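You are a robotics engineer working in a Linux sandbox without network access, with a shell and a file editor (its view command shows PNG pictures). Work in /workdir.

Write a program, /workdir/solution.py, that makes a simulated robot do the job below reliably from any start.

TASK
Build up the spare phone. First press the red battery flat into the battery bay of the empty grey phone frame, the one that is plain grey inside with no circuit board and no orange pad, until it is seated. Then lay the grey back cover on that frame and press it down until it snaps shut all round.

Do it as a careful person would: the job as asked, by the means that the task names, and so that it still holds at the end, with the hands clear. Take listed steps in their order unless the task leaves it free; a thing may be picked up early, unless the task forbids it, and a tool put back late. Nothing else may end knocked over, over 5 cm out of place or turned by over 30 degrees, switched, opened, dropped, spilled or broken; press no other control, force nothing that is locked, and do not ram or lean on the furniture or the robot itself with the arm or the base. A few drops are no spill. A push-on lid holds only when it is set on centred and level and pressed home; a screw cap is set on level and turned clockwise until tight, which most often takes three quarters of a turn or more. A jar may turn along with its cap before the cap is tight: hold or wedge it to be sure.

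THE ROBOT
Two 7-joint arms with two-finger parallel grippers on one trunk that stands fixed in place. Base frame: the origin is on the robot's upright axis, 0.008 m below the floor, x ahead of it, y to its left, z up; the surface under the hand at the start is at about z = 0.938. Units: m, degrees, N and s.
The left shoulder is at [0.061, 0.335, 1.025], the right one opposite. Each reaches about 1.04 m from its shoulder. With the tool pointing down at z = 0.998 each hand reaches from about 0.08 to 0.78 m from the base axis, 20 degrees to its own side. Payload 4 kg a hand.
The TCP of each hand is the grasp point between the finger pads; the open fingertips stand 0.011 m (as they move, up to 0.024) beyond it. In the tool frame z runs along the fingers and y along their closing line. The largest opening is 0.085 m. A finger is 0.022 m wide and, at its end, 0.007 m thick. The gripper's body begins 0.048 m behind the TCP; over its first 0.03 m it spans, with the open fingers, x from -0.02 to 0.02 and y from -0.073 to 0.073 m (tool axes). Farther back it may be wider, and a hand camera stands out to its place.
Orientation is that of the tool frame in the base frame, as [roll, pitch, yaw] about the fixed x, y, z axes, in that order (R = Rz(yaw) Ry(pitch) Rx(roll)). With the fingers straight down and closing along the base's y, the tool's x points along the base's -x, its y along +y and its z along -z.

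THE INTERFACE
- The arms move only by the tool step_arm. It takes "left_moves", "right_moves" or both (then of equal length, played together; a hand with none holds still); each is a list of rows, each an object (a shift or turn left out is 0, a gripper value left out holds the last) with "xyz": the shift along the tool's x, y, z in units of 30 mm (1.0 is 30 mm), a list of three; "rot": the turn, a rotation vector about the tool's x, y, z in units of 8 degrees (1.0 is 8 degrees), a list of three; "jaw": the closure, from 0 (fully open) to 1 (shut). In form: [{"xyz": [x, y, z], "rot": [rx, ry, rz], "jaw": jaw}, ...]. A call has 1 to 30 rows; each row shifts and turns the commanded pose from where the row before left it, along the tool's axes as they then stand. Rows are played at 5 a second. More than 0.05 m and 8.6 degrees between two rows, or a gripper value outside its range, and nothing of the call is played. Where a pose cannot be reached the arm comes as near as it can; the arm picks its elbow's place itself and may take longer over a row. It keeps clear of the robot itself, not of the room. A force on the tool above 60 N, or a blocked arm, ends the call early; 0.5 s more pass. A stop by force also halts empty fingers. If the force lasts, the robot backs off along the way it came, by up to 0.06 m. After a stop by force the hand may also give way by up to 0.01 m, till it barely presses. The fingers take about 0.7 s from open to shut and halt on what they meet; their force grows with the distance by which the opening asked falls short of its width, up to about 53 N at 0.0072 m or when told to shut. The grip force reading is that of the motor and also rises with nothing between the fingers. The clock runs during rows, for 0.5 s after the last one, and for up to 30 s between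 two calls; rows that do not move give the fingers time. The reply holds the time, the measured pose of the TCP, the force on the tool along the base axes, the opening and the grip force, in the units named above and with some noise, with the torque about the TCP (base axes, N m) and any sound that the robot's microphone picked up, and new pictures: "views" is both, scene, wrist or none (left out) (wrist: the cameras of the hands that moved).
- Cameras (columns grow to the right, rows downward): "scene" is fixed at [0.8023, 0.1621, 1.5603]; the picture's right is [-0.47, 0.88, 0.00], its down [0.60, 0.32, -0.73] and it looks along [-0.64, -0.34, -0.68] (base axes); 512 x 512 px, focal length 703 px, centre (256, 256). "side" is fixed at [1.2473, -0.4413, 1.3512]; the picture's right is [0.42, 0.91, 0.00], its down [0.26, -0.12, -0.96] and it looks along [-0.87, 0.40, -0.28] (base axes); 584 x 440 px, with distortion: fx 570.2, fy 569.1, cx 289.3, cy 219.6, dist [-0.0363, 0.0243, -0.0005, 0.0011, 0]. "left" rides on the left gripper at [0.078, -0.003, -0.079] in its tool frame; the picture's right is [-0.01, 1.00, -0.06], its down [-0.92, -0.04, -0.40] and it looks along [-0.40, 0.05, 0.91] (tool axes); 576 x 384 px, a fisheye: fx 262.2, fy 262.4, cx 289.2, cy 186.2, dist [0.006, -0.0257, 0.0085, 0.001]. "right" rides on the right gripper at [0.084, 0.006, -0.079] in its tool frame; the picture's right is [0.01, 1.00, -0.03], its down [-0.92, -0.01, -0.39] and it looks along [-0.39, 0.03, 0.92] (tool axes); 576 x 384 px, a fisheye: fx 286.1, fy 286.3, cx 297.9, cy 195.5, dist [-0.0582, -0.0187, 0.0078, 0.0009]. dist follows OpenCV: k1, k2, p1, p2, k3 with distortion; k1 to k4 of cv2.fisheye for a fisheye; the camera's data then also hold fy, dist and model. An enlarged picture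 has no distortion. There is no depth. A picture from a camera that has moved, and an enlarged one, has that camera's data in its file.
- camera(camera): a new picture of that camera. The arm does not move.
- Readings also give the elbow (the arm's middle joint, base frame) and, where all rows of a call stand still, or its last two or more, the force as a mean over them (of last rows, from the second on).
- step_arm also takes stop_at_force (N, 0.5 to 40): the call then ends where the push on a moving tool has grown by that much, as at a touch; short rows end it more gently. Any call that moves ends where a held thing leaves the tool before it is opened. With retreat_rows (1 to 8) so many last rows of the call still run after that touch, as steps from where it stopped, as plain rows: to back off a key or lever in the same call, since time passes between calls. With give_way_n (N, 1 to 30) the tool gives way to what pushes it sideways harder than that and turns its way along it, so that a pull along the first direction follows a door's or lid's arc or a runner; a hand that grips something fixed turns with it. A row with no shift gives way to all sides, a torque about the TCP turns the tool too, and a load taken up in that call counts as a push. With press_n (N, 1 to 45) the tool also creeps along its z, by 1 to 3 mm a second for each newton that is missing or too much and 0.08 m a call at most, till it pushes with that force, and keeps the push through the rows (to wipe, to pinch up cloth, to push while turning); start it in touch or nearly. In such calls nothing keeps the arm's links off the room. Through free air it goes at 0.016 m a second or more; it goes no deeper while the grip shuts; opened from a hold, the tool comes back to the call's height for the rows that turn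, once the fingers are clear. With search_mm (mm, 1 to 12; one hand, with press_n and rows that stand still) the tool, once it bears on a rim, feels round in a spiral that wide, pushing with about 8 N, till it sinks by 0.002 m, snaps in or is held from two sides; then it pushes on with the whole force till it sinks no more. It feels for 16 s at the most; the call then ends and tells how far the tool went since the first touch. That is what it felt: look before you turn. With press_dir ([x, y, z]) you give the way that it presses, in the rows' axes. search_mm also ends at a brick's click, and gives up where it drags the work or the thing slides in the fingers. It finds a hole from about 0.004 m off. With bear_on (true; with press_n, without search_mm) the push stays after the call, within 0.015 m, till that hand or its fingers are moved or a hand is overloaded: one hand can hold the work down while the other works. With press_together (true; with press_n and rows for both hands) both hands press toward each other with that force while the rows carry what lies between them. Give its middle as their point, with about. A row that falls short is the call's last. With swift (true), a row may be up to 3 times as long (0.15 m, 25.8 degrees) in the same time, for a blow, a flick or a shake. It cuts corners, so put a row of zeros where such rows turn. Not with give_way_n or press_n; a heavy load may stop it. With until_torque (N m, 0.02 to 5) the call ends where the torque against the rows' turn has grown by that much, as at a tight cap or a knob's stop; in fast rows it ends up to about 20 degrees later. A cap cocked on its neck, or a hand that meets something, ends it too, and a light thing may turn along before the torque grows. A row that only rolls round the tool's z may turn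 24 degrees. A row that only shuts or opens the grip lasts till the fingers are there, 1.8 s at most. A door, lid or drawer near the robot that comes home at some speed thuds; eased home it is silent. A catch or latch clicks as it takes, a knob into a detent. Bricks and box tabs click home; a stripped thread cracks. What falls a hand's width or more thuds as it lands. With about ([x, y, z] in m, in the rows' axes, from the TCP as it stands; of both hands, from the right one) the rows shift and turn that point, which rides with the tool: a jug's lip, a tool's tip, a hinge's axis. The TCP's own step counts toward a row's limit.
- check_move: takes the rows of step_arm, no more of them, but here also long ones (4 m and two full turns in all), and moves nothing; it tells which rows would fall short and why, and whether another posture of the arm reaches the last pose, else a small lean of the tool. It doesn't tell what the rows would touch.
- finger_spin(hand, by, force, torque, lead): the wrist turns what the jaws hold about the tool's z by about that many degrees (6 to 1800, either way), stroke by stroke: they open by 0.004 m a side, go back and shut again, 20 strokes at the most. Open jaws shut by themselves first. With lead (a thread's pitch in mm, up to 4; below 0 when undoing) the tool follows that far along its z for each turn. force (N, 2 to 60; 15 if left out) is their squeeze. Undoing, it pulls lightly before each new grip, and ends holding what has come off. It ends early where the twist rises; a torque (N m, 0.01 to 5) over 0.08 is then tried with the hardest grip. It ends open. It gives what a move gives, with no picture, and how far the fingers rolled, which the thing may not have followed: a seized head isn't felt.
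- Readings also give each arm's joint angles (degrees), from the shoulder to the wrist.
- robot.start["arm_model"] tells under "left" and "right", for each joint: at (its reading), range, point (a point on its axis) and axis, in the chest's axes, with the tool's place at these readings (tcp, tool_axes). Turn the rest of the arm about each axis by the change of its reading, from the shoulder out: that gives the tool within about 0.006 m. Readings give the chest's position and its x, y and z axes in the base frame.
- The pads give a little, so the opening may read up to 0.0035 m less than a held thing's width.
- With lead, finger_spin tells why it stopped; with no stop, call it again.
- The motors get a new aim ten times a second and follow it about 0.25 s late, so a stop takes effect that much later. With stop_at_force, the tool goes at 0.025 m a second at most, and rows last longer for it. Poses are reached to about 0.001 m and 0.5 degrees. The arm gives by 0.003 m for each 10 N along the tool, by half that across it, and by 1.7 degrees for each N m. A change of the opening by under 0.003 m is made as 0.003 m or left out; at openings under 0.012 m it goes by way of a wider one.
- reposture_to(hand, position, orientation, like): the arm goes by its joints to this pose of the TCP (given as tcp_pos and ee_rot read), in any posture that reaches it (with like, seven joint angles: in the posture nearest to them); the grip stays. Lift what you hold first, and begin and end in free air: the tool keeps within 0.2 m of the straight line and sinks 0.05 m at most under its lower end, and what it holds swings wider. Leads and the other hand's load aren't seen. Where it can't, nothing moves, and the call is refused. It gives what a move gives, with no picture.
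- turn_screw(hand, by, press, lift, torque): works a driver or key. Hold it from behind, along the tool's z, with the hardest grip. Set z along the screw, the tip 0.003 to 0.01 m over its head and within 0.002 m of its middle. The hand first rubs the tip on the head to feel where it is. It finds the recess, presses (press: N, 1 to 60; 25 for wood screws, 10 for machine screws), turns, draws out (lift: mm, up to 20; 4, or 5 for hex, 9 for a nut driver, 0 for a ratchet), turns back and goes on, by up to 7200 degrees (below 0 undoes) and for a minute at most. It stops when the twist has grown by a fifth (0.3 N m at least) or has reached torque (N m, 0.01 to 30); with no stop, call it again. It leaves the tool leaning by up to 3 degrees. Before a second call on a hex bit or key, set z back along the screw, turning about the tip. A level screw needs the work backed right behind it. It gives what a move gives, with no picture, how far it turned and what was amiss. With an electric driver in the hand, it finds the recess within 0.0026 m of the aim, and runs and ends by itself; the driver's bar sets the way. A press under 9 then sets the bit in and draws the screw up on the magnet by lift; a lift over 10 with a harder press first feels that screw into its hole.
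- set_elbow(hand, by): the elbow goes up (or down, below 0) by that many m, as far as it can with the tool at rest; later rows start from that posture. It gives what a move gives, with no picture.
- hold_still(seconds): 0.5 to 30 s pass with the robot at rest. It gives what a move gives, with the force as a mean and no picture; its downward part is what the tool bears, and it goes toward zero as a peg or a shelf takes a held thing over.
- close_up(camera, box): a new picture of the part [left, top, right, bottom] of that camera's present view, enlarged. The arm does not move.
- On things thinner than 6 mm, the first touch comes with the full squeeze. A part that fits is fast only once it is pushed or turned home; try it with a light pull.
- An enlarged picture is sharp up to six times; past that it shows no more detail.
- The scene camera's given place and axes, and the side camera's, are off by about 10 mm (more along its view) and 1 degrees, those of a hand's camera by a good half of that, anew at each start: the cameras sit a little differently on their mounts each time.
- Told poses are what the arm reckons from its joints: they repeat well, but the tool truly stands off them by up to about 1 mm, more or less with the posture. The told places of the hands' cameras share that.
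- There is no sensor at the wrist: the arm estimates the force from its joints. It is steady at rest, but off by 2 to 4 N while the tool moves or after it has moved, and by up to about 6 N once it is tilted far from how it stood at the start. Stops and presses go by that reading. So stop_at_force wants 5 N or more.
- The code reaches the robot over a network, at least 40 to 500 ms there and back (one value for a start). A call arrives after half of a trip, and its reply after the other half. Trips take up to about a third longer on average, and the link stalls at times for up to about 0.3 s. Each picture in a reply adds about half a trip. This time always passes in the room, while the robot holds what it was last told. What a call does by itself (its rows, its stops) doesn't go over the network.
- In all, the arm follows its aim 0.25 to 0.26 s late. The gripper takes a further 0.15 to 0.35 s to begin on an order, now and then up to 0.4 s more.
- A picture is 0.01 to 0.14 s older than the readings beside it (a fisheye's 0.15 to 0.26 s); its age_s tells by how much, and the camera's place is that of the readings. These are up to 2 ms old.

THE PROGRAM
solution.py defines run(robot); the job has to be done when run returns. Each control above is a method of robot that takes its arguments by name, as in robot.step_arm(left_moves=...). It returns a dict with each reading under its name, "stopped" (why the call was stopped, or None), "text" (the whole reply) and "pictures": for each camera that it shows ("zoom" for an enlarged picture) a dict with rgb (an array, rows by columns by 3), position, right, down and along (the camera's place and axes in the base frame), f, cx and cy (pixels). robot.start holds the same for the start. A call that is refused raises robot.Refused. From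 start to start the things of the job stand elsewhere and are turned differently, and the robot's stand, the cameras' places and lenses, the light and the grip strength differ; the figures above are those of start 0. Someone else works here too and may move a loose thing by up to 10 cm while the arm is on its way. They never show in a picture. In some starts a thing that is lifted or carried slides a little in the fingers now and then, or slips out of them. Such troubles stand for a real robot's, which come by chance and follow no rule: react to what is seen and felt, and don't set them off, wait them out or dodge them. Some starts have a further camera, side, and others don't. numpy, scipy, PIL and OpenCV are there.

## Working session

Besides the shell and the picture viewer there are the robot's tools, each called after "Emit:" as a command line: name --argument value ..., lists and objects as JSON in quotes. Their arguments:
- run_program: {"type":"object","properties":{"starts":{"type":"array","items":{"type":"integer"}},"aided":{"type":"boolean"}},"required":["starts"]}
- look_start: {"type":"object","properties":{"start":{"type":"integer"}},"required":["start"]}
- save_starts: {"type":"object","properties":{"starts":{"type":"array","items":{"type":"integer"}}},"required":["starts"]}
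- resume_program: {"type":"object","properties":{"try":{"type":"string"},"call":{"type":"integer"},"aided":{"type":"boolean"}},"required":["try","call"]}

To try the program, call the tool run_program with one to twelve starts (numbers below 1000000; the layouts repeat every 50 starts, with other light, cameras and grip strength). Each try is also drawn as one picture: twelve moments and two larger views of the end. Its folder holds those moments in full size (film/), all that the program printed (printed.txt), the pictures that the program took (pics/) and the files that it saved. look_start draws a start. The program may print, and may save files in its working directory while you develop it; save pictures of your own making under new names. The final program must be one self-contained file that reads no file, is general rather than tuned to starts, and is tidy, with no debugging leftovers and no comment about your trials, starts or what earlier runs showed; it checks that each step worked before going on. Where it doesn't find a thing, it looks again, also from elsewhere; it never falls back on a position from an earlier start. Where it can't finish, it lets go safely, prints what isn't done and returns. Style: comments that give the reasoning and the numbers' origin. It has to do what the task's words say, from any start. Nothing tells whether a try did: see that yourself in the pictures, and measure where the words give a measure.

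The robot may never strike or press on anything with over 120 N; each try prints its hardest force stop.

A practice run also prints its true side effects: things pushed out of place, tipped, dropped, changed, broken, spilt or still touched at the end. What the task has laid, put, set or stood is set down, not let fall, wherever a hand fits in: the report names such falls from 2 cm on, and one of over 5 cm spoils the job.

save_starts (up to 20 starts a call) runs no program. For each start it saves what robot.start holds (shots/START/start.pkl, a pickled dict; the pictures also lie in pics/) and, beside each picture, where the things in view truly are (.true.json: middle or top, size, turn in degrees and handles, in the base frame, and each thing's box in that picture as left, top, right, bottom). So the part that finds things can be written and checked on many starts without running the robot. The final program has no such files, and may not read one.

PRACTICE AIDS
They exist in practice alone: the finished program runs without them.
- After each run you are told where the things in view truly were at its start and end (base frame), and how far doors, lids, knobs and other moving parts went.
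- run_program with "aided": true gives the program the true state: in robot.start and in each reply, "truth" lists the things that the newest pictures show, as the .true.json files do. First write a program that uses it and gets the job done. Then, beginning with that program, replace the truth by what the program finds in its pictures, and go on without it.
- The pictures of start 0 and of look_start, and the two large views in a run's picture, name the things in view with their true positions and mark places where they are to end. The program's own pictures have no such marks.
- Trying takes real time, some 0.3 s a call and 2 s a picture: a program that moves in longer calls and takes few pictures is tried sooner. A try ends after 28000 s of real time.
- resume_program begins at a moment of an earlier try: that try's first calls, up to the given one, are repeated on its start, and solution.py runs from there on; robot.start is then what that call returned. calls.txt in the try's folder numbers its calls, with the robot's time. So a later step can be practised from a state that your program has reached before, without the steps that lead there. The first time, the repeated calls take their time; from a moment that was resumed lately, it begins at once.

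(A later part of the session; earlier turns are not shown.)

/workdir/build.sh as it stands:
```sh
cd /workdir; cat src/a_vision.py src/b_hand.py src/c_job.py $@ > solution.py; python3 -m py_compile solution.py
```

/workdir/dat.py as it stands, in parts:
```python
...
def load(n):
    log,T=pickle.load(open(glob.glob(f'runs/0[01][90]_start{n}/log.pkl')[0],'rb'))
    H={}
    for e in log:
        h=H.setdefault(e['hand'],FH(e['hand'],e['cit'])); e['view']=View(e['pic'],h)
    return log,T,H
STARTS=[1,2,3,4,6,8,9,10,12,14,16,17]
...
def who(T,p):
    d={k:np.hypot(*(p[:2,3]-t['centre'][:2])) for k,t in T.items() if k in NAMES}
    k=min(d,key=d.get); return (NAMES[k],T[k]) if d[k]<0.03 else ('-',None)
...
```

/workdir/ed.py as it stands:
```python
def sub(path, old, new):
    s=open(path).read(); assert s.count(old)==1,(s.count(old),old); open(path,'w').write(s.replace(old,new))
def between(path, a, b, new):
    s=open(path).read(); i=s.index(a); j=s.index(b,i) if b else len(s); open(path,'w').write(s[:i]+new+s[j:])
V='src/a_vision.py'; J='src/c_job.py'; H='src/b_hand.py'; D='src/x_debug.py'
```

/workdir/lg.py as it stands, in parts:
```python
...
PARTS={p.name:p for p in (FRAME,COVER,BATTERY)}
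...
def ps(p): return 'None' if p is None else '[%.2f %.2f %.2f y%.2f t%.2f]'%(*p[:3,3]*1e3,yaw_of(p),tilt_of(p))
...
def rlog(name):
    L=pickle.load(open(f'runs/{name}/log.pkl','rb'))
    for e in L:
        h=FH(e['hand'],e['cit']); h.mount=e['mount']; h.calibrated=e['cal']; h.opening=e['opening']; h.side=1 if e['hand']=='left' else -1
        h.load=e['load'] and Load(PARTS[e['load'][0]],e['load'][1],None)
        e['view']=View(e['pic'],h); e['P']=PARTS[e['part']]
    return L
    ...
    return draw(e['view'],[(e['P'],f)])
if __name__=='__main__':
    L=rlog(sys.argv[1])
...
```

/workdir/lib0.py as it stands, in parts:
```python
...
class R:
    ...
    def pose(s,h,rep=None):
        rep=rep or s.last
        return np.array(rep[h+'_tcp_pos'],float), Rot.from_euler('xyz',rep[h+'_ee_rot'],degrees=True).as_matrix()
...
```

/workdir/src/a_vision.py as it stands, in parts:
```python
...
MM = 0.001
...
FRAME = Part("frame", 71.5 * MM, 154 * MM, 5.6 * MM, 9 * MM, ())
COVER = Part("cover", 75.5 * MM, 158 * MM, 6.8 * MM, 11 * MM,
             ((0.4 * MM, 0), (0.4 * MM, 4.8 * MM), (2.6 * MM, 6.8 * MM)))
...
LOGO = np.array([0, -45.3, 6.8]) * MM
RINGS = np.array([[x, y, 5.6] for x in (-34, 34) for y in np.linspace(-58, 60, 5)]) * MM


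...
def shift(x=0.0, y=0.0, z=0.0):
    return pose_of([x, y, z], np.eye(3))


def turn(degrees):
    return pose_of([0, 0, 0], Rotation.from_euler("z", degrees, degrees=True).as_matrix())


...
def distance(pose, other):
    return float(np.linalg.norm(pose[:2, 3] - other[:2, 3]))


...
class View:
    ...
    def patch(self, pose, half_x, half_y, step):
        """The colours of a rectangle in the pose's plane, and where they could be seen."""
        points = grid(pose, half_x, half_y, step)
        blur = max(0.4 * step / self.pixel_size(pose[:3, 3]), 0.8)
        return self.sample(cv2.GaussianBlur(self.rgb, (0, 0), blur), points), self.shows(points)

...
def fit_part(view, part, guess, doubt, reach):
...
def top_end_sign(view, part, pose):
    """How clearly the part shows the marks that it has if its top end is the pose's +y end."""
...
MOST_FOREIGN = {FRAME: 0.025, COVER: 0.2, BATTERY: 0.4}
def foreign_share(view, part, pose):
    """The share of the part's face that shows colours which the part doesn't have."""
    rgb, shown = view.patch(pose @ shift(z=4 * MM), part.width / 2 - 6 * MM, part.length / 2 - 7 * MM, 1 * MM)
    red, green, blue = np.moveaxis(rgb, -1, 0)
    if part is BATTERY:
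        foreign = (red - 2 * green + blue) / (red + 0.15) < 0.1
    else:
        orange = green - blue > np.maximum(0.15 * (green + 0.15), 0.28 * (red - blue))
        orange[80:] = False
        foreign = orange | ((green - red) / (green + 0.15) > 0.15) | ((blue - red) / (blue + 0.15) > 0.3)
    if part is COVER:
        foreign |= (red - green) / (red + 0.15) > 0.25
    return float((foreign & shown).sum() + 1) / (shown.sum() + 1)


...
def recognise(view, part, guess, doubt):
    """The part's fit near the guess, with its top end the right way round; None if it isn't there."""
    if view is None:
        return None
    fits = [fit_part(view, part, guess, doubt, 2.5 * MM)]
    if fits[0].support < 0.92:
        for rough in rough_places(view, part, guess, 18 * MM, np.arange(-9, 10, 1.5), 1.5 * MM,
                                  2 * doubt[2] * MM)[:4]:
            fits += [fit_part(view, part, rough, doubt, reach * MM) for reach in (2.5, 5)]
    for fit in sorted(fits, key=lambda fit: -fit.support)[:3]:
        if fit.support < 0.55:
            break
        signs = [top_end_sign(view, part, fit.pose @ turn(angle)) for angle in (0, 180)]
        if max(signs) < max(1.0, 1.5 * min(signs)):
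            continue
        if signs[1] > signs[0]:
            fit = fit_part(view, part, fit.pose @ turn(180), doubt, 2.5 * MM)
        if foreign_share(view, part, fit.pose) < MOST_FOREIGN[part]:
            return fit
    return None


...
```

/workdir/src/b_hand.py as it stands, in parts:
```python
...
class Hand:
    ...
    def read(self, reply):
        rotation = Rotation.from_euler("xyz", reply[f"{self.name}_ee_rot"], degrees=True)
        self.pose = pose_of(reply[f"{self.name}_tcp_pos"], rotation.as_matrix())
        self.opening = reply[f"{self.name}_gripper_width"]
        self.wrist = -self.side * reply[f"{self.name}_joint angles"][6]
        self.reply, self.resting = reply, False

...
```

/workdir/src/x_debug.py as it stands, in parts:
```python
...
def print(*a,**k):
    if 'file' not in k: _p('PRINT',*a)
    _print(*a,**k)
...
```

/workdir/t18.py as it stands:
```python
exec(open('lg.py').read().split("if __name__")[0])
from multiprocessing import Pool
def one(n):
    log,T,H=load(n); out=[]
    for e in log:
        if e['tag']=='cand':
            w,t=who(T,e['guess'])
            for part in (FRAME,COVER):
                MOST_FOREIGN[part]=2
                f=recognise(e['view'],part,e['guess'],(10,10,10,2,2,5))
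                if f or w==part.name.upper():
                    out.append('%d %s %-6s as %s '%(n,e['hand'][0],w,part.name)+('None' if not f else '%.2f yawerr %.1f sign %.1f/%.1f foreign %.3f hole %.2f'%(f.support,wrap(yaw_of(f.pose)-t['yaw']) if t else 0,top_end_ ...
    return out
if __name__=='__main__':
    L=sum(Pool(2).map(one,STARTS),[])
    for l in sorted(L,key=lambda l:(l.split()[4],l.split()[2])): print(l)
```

View /tmp/m.png

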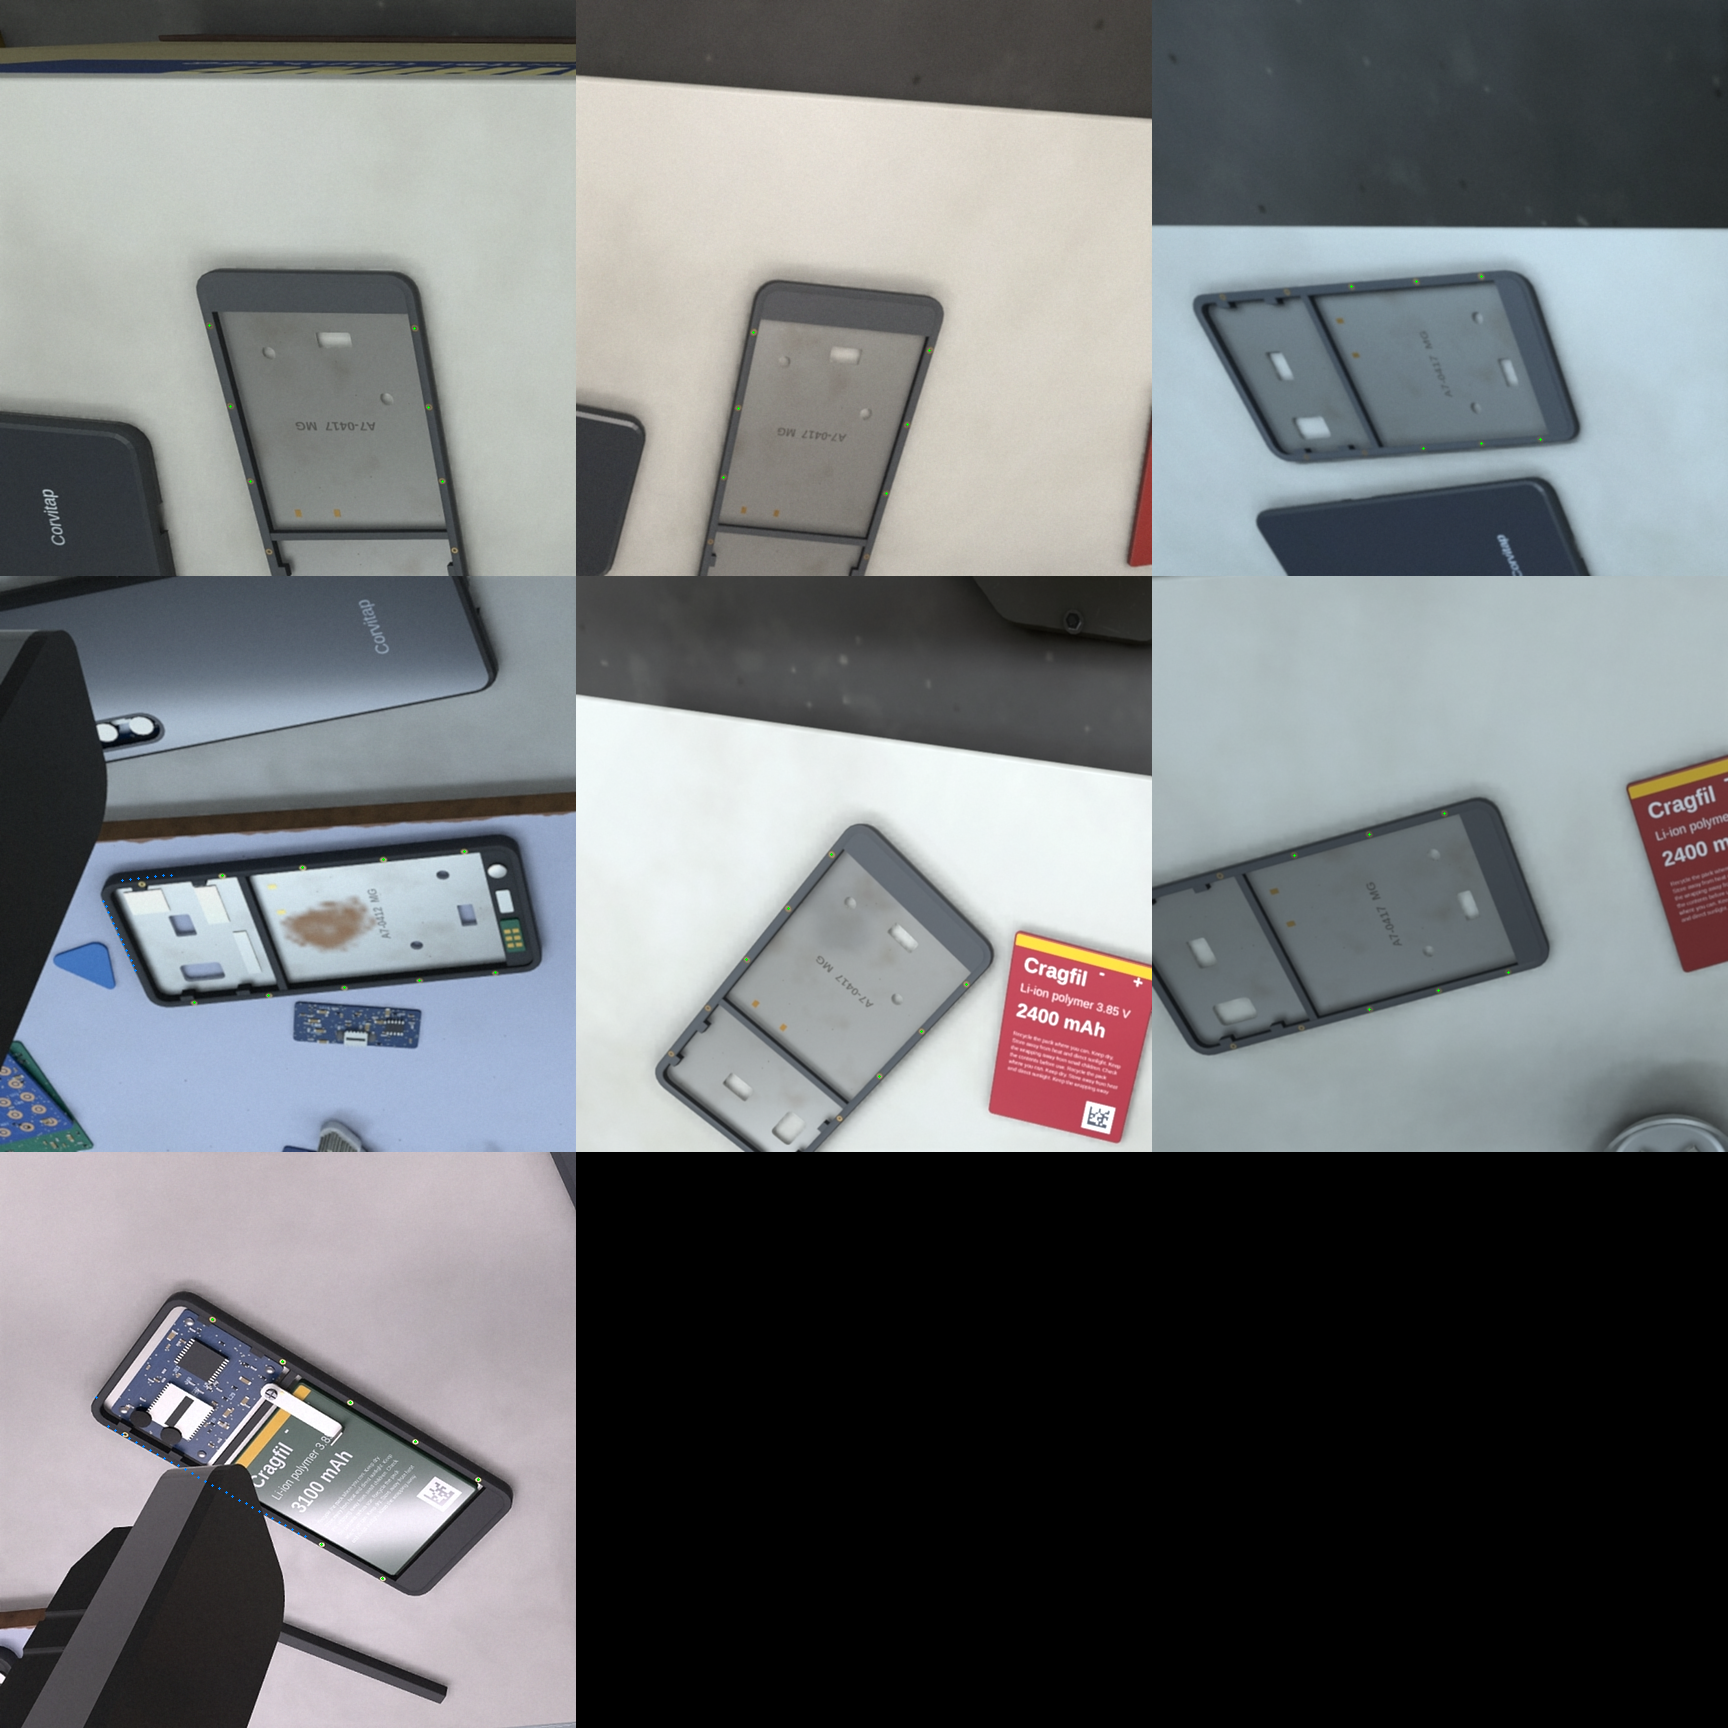

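```bash
cd /workdir && cat > t30.py <<'E'
exec(open('lg.py').read().split("if __name")[0])
import os
from multiprocessing import Pool
def st(v,p):
    P=FRAME
    rgb,sh=v.patch(p@shift(z=4*MM),P.width/2-6*MM,P.length/2-7*MM,1*MM)
    r,g,b=rgb[sh].T
    q=lambda a,k: float(np.percentile(a,k))
    return [q((g-r)/(g+.15),97.5),q((b-r)/(b+.15),97.5),q((b-r)/(b+.15),90),foreign_share(v,P,p)]
def one(n):
    return [(n,i,*st(e['view'],e['pose'])) for i,e in enumerate(rlog(n)) if e['part']=='frame' and e['pose'] is not None]
def two(n):
    log,T,H=load(n); out=[]
    for e in log:
        if e['tag']=='cand' and who(T,e['guess'])[0]=='repair':
            MOST_FOREIGN[FRAME]=2
            f=recognise(e['view'],FRAME,e['guess'],(10,10,10,2,2,5))
            if f: out.append((n,e['hand'],*st(f.view,f.pose)))
    return out
if __name__=='__main__':
    np.set_printoptions(precision=3)
    R=sum(Pool(2).map(one,[r for r in sorted(os.listdir('runs')) if r>='018']),[])
    A=np.array([r[2:] for r in R]); print(len(A)); print(np.percentile(A,[0,50,90,99,100],axis=0)); print([R[i][:2] for i in A.argmax(0)])
    for r in sum(Pool(2).map(two,STARTS),[]): print(r[:2],np.array(r[2:]))
E
python3 t30.py
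```

```text
742
[[ 0.008  0.04  -0.003  0.   ]
 [ 0.024  0.08   0.034  0.   ]
 [ 0.042  0.099  0.058  0.   ]
 [ 0.07   0.122  0.086  0.013]
 [ 0.089  0.142  0.125  0.024]]
[('026_start51', 19), ('025_start59', 34), ('026_start57', 4), ('021_start6', 21)]
(1, 'right') [0.265 0.456 0.396 0.594]
(2, 'right') [0.239 0.338 0.233 0.468]
(3, 'left') [0.14  0.291 0.223 0.034]
(4, 'right') [0.206 0.306 0.244 0.381]
(6, 'right') [0.179 0.361 0.304 0.345]
(8, 'right') [0.21  0.388 0.319 0.497]
(9, 'right') [0.222 0.431 0.393 0.571]
(10, 'right') [0.214 0.366 0.297 0.499]
(12, 'right') [0.247 0.452 0.405 0.523]
(14, 'left') [0.155 0.296 0.252 0.067]
(14, 'right') [0.226 0.357 0.297 0.506]
(16, 'right') [0.208 0.383 0.324 0.472]
(17, 'right') [0.229 0.389 0.361 0.445]
```

```bash
cd /workdir && python3 - <<'E'
exec(open('ed.py').read())
sub(V,'''        foreign = orange | ((green - red) / (green + 0.15) > 0.15) | ((blue - red) / (blue + 0.15) > 0.3)
''','''        foreign = orange | ((green - red) / (green + 0.15) > 0.14)
        foreign |= (blue - red) / (blue + 0.15) > (0.3 if part is COVER else 0.21)
''')
sub(V,'''            fits += [fit_part(view, part, rough, doubt, reach * MM) for reach in (2.5, 5)]
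''','''            fits += [fit_part(view, part, rough, doubt, reach * MM) for reach in (2.5, 5)]
    best = max(fits, key=lambda fit: fit.support)
    if part is FRAME and 0 < best.support < 0.85:
        fits += [fit_part(view, part, best.pose @ shift(y=rings * RING_PITCH), doubt, 2.5 * MM)
                 for rings in (-2, -1, 1, 2)]
''')
sub(V,'''RINGS = np.array([[x, y, 5.6] for x in (-34, 34) for y in np.linspace(-58, 60, 5)]) * MM
''','''RING_PITCH = 29.5 * MM
RINGS = np.array([[x, i * RING_PITCH - 58 * MM, FRAME.height] for x in (-34 * MM, 34 * MM) for i in range(5)])
''')
E
python3 t18.py | grep "as frame" | grep -v FRAME
cat > t31.py <<'E'
exec(open('lg.py').read().split("if __name")[0])
import os
from multiprocessing import Pool
def one(n):
    out=[]
    for i,e in enumerate(rlog(n)):
        if e['part']=='frame':
            f=recognise(e['view'],FRAME,e['guess'],e['doubts'][0]); p=f and f.pose
            if (p is None)!=(e['pose'] is None) or (p is not None and distance(p,e['pose'])>1*MM): out.append('%s %d %s %s -> %s %s'%(n,i,ps(e['guess']),ps(e['pose']),ps(p),f and '%.2f'%f.support))
    return out
if __name__=='__main__':
    for l in sum(Pool(2).map(one,[r for r in sorted(os.listdir('runs')) if r>='024']),[]): print(l)
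E
time python3 t31.py
```

```text
1 l -      as frame 1.00 yawerr 0.0 sign 4.9/0.1 foreign 0.000 hole inf
1 r -      as frame 1.00 yawerr 0.0 sign 3.7/0.1 foreign 0.000 hole inf
2 l -      as frame 1.00 yawerr 0.0 sign 2.7/0.1 foreign 0.000 hole 0.09
2 r -      as frame 1.00 yawerr 0.0 sign 5.1/0.0 foreign 0.000 hole 0.04
2 r -      as frame 1.00 yawerr 0.0 sign 5.7/3.3 foreign 0.634 hole inf
3 l -      as frame 1.00 yawerr 0.0 sign 3.3/0.1 foreign 0.000 hole 0.09
4 l -      as frame 1.00 yawerr 0.0 sign 4.8/0.2 foreign 0.000 hole inf
4 r -      as frame 1.00 yawerr 0.0 sign 5.4/0.1 foreign 0.000 hole inf
6 l -      as frame 1.00 yawerr 0.0 sign 3.7/0.1 foreign 0.000 hole 0.07
6 l -      as frame 1.00 yawerr 0.0 sign 3.5/0.1 foreign 0.000 hole inf
6 r -      as frame 1.00 yawerr 0.0 sign 3.3/0.1 foreign 0.000 hole 0.09
6 r -      as frame 1.00 yawerr 0.0 sign 2.9/0.2 foreign 0.000 hole inf
8 l -      as frame 1.00 yawerr 0.0 sign 6.6/0.0 foreign 0.000 hole 0.06
8 r -      as frame 1.00 yawerr 0.0 sign 3.2/0.1 foreign 0.000 hole 0.06
9 l -      as frame 1.00 yawerr 0.0 sign 2.6/0.2 foreign 0.000 hole 0.05
9 r -      as frame 1.00 yawerr 0.0 sign 7.4/0.2 foreign 0.066 hole 0.20
10 l -      as frame 1.00 yawerr 0.0 sign 3.5/0.2 foreign 0.000 hole inf
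10 r -      as frame 1.00 yawerr 0.0 sign 5.0/3.2 foreign 0.611 hole inf
16 l -      as frame 1.00 yawerr 0.0 sign 3.6/0.1 foreign 0.000 hole 0.09
17 l -      as frame 0.64 yawerr 0.0 sign 1.3/0.1 foreign 0.624 hole 0.07
3 r middle as frame 1.00 yawerr 0.7 sign 9.3/0.0 foreign 0.057 hole 0.21
1 r repair as frame 1.00 yawerr -0.5 sign 4.7/2.3 foreign 0.649 hole 0.17
2 r repair as frame 1.00 yawerr 0.4 sign 5.7/2.0 foreign 0.539 hole 0.24
3 l repair as frame 1.00 yawerr 0.7 sign 9.2/2.2 foreign 0.131 hole inf
4 r repair as frame 1.00 yawerr -0.2 sign 5.4/1.9 foreign 0.508 hole 0.16
6 r repair as frame 1.00 yawerr 0.4 sign 6.5/1.7 foreign 0.476 hole 0.14
8 r repair as frame 1.00 yawerr 0.4 sign 5.7/1.9 foreign 0.566 hole 0.16
9 r repair as frame 1.00 yawerr -0.1 sign 6.2/1.9 foreign 0.636 hole 0.16
10 r repair as frame 1.00 yawerr 0.3 sign 5.1/2.0 foreign 0.575 hole 0.18
12 r repair as frame 1.00 yawerr -0.8 sign 8.4/2.2 foreign 0.594 hole 0.18
14 l repair as frame 1.00 yawerr 0.3 sign 11.2/1.5 foreign 0.287 hole inf
14 r repair as frame 1.00 yawerr 0.3 sign 5.6/2.1 foreign 0.584 hole 0.16
16 r repair as frame 1.00 yawerr -0.5 sign 5.0/2.0 foreign 0.548 hole 0.17
17 r repair as frame 1.00 yawerr 0.2 sign 3.6/0.5 foreign 0.528 hole inf
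024_start17 16 [351.92 -57.28 939.60 y173.75 t0.00] None -> [352.01 -57.34 939.56 y173.75 t0.08] 0.90
024_start17 23 [351.71 -56.72 939.60 y173.75 t0.00] None -> [351.88 -57.18 939.94 y173.74 t0.05] 0.90
024_start17 30 [351.76 -56.99 939.60 y173.76 t0.00] None -> [351.97 -57.38 939.52 y173.77 t0.05] 0.90
024_start17 37 [352.33 -57.23 939.60 y173.73 t0.00] None -> [352.62 -57.65 939.73 y173.74 t0.05] 0.90
024_start17 44 [352.65 -57.20 939.60 y174.07 t0.00] None -> [352.81 -57.44 939.67 y174.05 t0.06] 0.95
024_start17 51 [352.75 -57.15 939.60 y174.12 t0.00] None -> [352.94 -57.58 939.72 y174.14 t0.05] 0.95
024_start17 58 [352.83 -57.15 939.60 y174.14 t0.00] None -> [353.07 -57.42 939.55 y174.12 t0.03] 0.95
024_start17 65 [353.60 -57.81 939.60 y174.23 t0.00] None -> [353.96 -58.03 939.74 y174.23 t0.04] 0.95
026_start50 19 [503.06 -44.80 937.80 y-96.22 t0.00] None -> [502.80 -44.44 937.88 y-96.31 t0.06] 1.00
026_start50 20 [502.45 -45.22 937.80 y84.00 t0.00] None -> [502.93 -44.90 937.84 y-96.33 t0.09] 1.00
026_start50 23 [559.95 -50.22 937.80 y84.00 t0.00] None -> [502.80 -44.47 938.36 y-96.30 t0.07] 1.00
026_start50 26 [490.80 -48.90 951.94 y84.00 t0.00] None -> [495.05 -45.22 943.92 y-96.16 t0.63] 1.00
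026_start50 32 [503.06 -44.80 937.80 y-96.22 t0.00] None -> [503.04 -44.61 937.69 y-96.30 t0.06] 1.00
026_start50 36 [503.06 -44.80 937.80 y-96.22 t0.00] None -> [502.87 -45.50 937.94 y-95.68 t0.04] 1.00
026_start50 40 [503.06 -44.80 937.80 y-96.22 t0.00] None -> [503.05 -46.14 937.86 y-95.11 t0.06] 1.00
026_start50 44 [503.06 -44.80 937.80 y-96.22 t0.00] None -> [504.01 -45.24 937.99 y-94.95 t0.06] 1.00
026_start50 48 [503.06 -44.80 937.80 y-96.22 t0.00] None -> [504.41 -45.30 937.92 y-94.76 t0.06] 1.00
026_start50 52 [503.06 -44.80 937.80 y-96.22 t0.00] None -> [504.91 -45.52 937.77 y-94.54 t0.05] 1.00
026_start50 56 [503.06 -44.80 937.80 y-96.22 t0.00] None -> [505.22 -44.78 937.79 y-94.17 t0.04] 1.00
026_start56 28 [526.42 -63.82 925.70 y-96.05 t0.00] None -> [527.16 -63.55 925.83 y-96.03 t0.06] 0.95
real	1m3.658s
user	1m56.347s
sys	0m2.155s
```

```bash
cd /workdir && sh build.sh src/x_debug.py && cat > t32.py <<'E'
# margins of all recognitions in the given runs, and near misses
exec(open('lg.py').read().split("if __name")[0])
import os
from multiprocessing import Pool
def one(n):
    out=[]
    for i,e in enumerate(rlog(n)):
        v,P=e['view'],e['P']
        f=recognise(v,P,e['guess'],e['doubts'][0]); ok=f is not None
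        if not ok: f=fit_part(v,P,e['guess'],e['doubts'][0],2.5*MM)
        s=[top_end_sign(v,P,f.pose@turn(a)) for a in (0,180)]
        out.append((n,i,P.name,ok,f.support,max(s),min(s),foreign_share(v,P,f.pose),e['load'] and e['load'][0],e['pic']['position'][2]))
    return out
if __name__=='__main__':
    R=sum(Pool(2).map(one,[r for r in sorted(os.listdir('runs')) if r>=sys.argv[1] and os.path.exists(f'runs/{r}/log.pkl')]),[])
    pr=lambda r: print('%s %d %s ok=%d sup %.2f sign %.1f/%.1f foreign %.3f load %s camz %.2f'%r)
    for name in PARTS:
        A=np.array([r[4:8] for r in R if r[2]==name and r[3]]); print(name,len(A)); print(np.percentile(A,[0,2,10,50,98,100],axis=0).T)
    for r in R:
        if not r[3] and (r[4]>0.45 or r[9]<1.2): pr(r)
    print()
    for r in R:
        if r[3] and (r[4]<0.68 or r[5]<1.4 or r[5]<2*r[6] or r[7]>0.5*MOST_FOREIGN[PARTS[r[2]]]): pr(r)
E
python3 t32.py 026
```

```text
frame 145
[[0.6  0.95 1.   1.   1.   1.  ]
 [2.46 3.15 4.14 5.9  8.92 9.5 ]
 [0.   0.   0.   0.13 0.85 1.96]
 [0.   0.   0.   0.   0.   0.  ]]
cover 48
[[0.8  0.87 0.92 0.99 1.   1.  ]
 [2.28 2.54 3.1  5.42 7.47 7.54]
 [0.   0.   0.   0.   0.01 0.02]
 [0.   0.   0.   0.   0.   0.  ]]
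battery 76
[[ 0.85  0.86  0.89  0.99  1.    1.  ]
 [ 4.15  4.42  4.83  6.13  7.12  7.3 ]
 [-1.51 -1.26 -0.96  0.58  1.25  1.46]
 [ 0.02  0.03  0.03  0.05  0.06  0.07]]
026_start50 4 frame ok=0 sup 0.00 sign 0.2/0.1 foreign 0.000 load None camz 1.09
026_start51 25 frame ok=0 sup 0.00 sign 0.2/0.1 foreign 0.000 load None camz 1.05
026_start52 24 frame ok=0 sup 0.00 sign 0.2/0.1 foreign 0.000 load None camz 1.06
026_start53 27 frame ok=0 sup 0.00 sign 0.1/0.1 foreign 0.000 load None camz 1.05
026_start54 26 cover ok=0 sup 0.66 sign 0.0/0.0 foreign 0.312 load None camz 1.05
026_start54 30 frame ok=0 sup 0.50 sign 8.0/0.1 foreign 0.000 load None camz 1.05
026_start54 35 frame ok=0 sup 0.00 sign 0.1/0.1 foreign 0.000 load None camz 1.05
026_start55 12 battery ok=0 sup 0.00 sign -0.0/-0.3 foreign 0.777 load None camz 1.05
026_start55 29 cover ok=0 sup 0.00 sign -0.0/-0.0 foreign 0.070 load None camz 1.06
026_start55 38 frame ok=0 sup 0.00 sign 0.2/0.1 foreign 0.000 load None camz 1.06
026_start56 47 frame ok=0 sup 0.00 sign 0.1/0.1 foreign 0.000 load None camz 1.05
026_start57 29 frame ok=0 sup 0.00 sign 0.1/0.1 foreign 0.000 load None camz 1.06

026_start55 16 frame ok=1 sup 0.62 sign 7.1/0.3 foreign 0.000 load None camz 1.05
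026_start55 33 frame ok=1 sup 0.60 sign 5.8/0.2 foreign 0.000 load None camz 1.06
```

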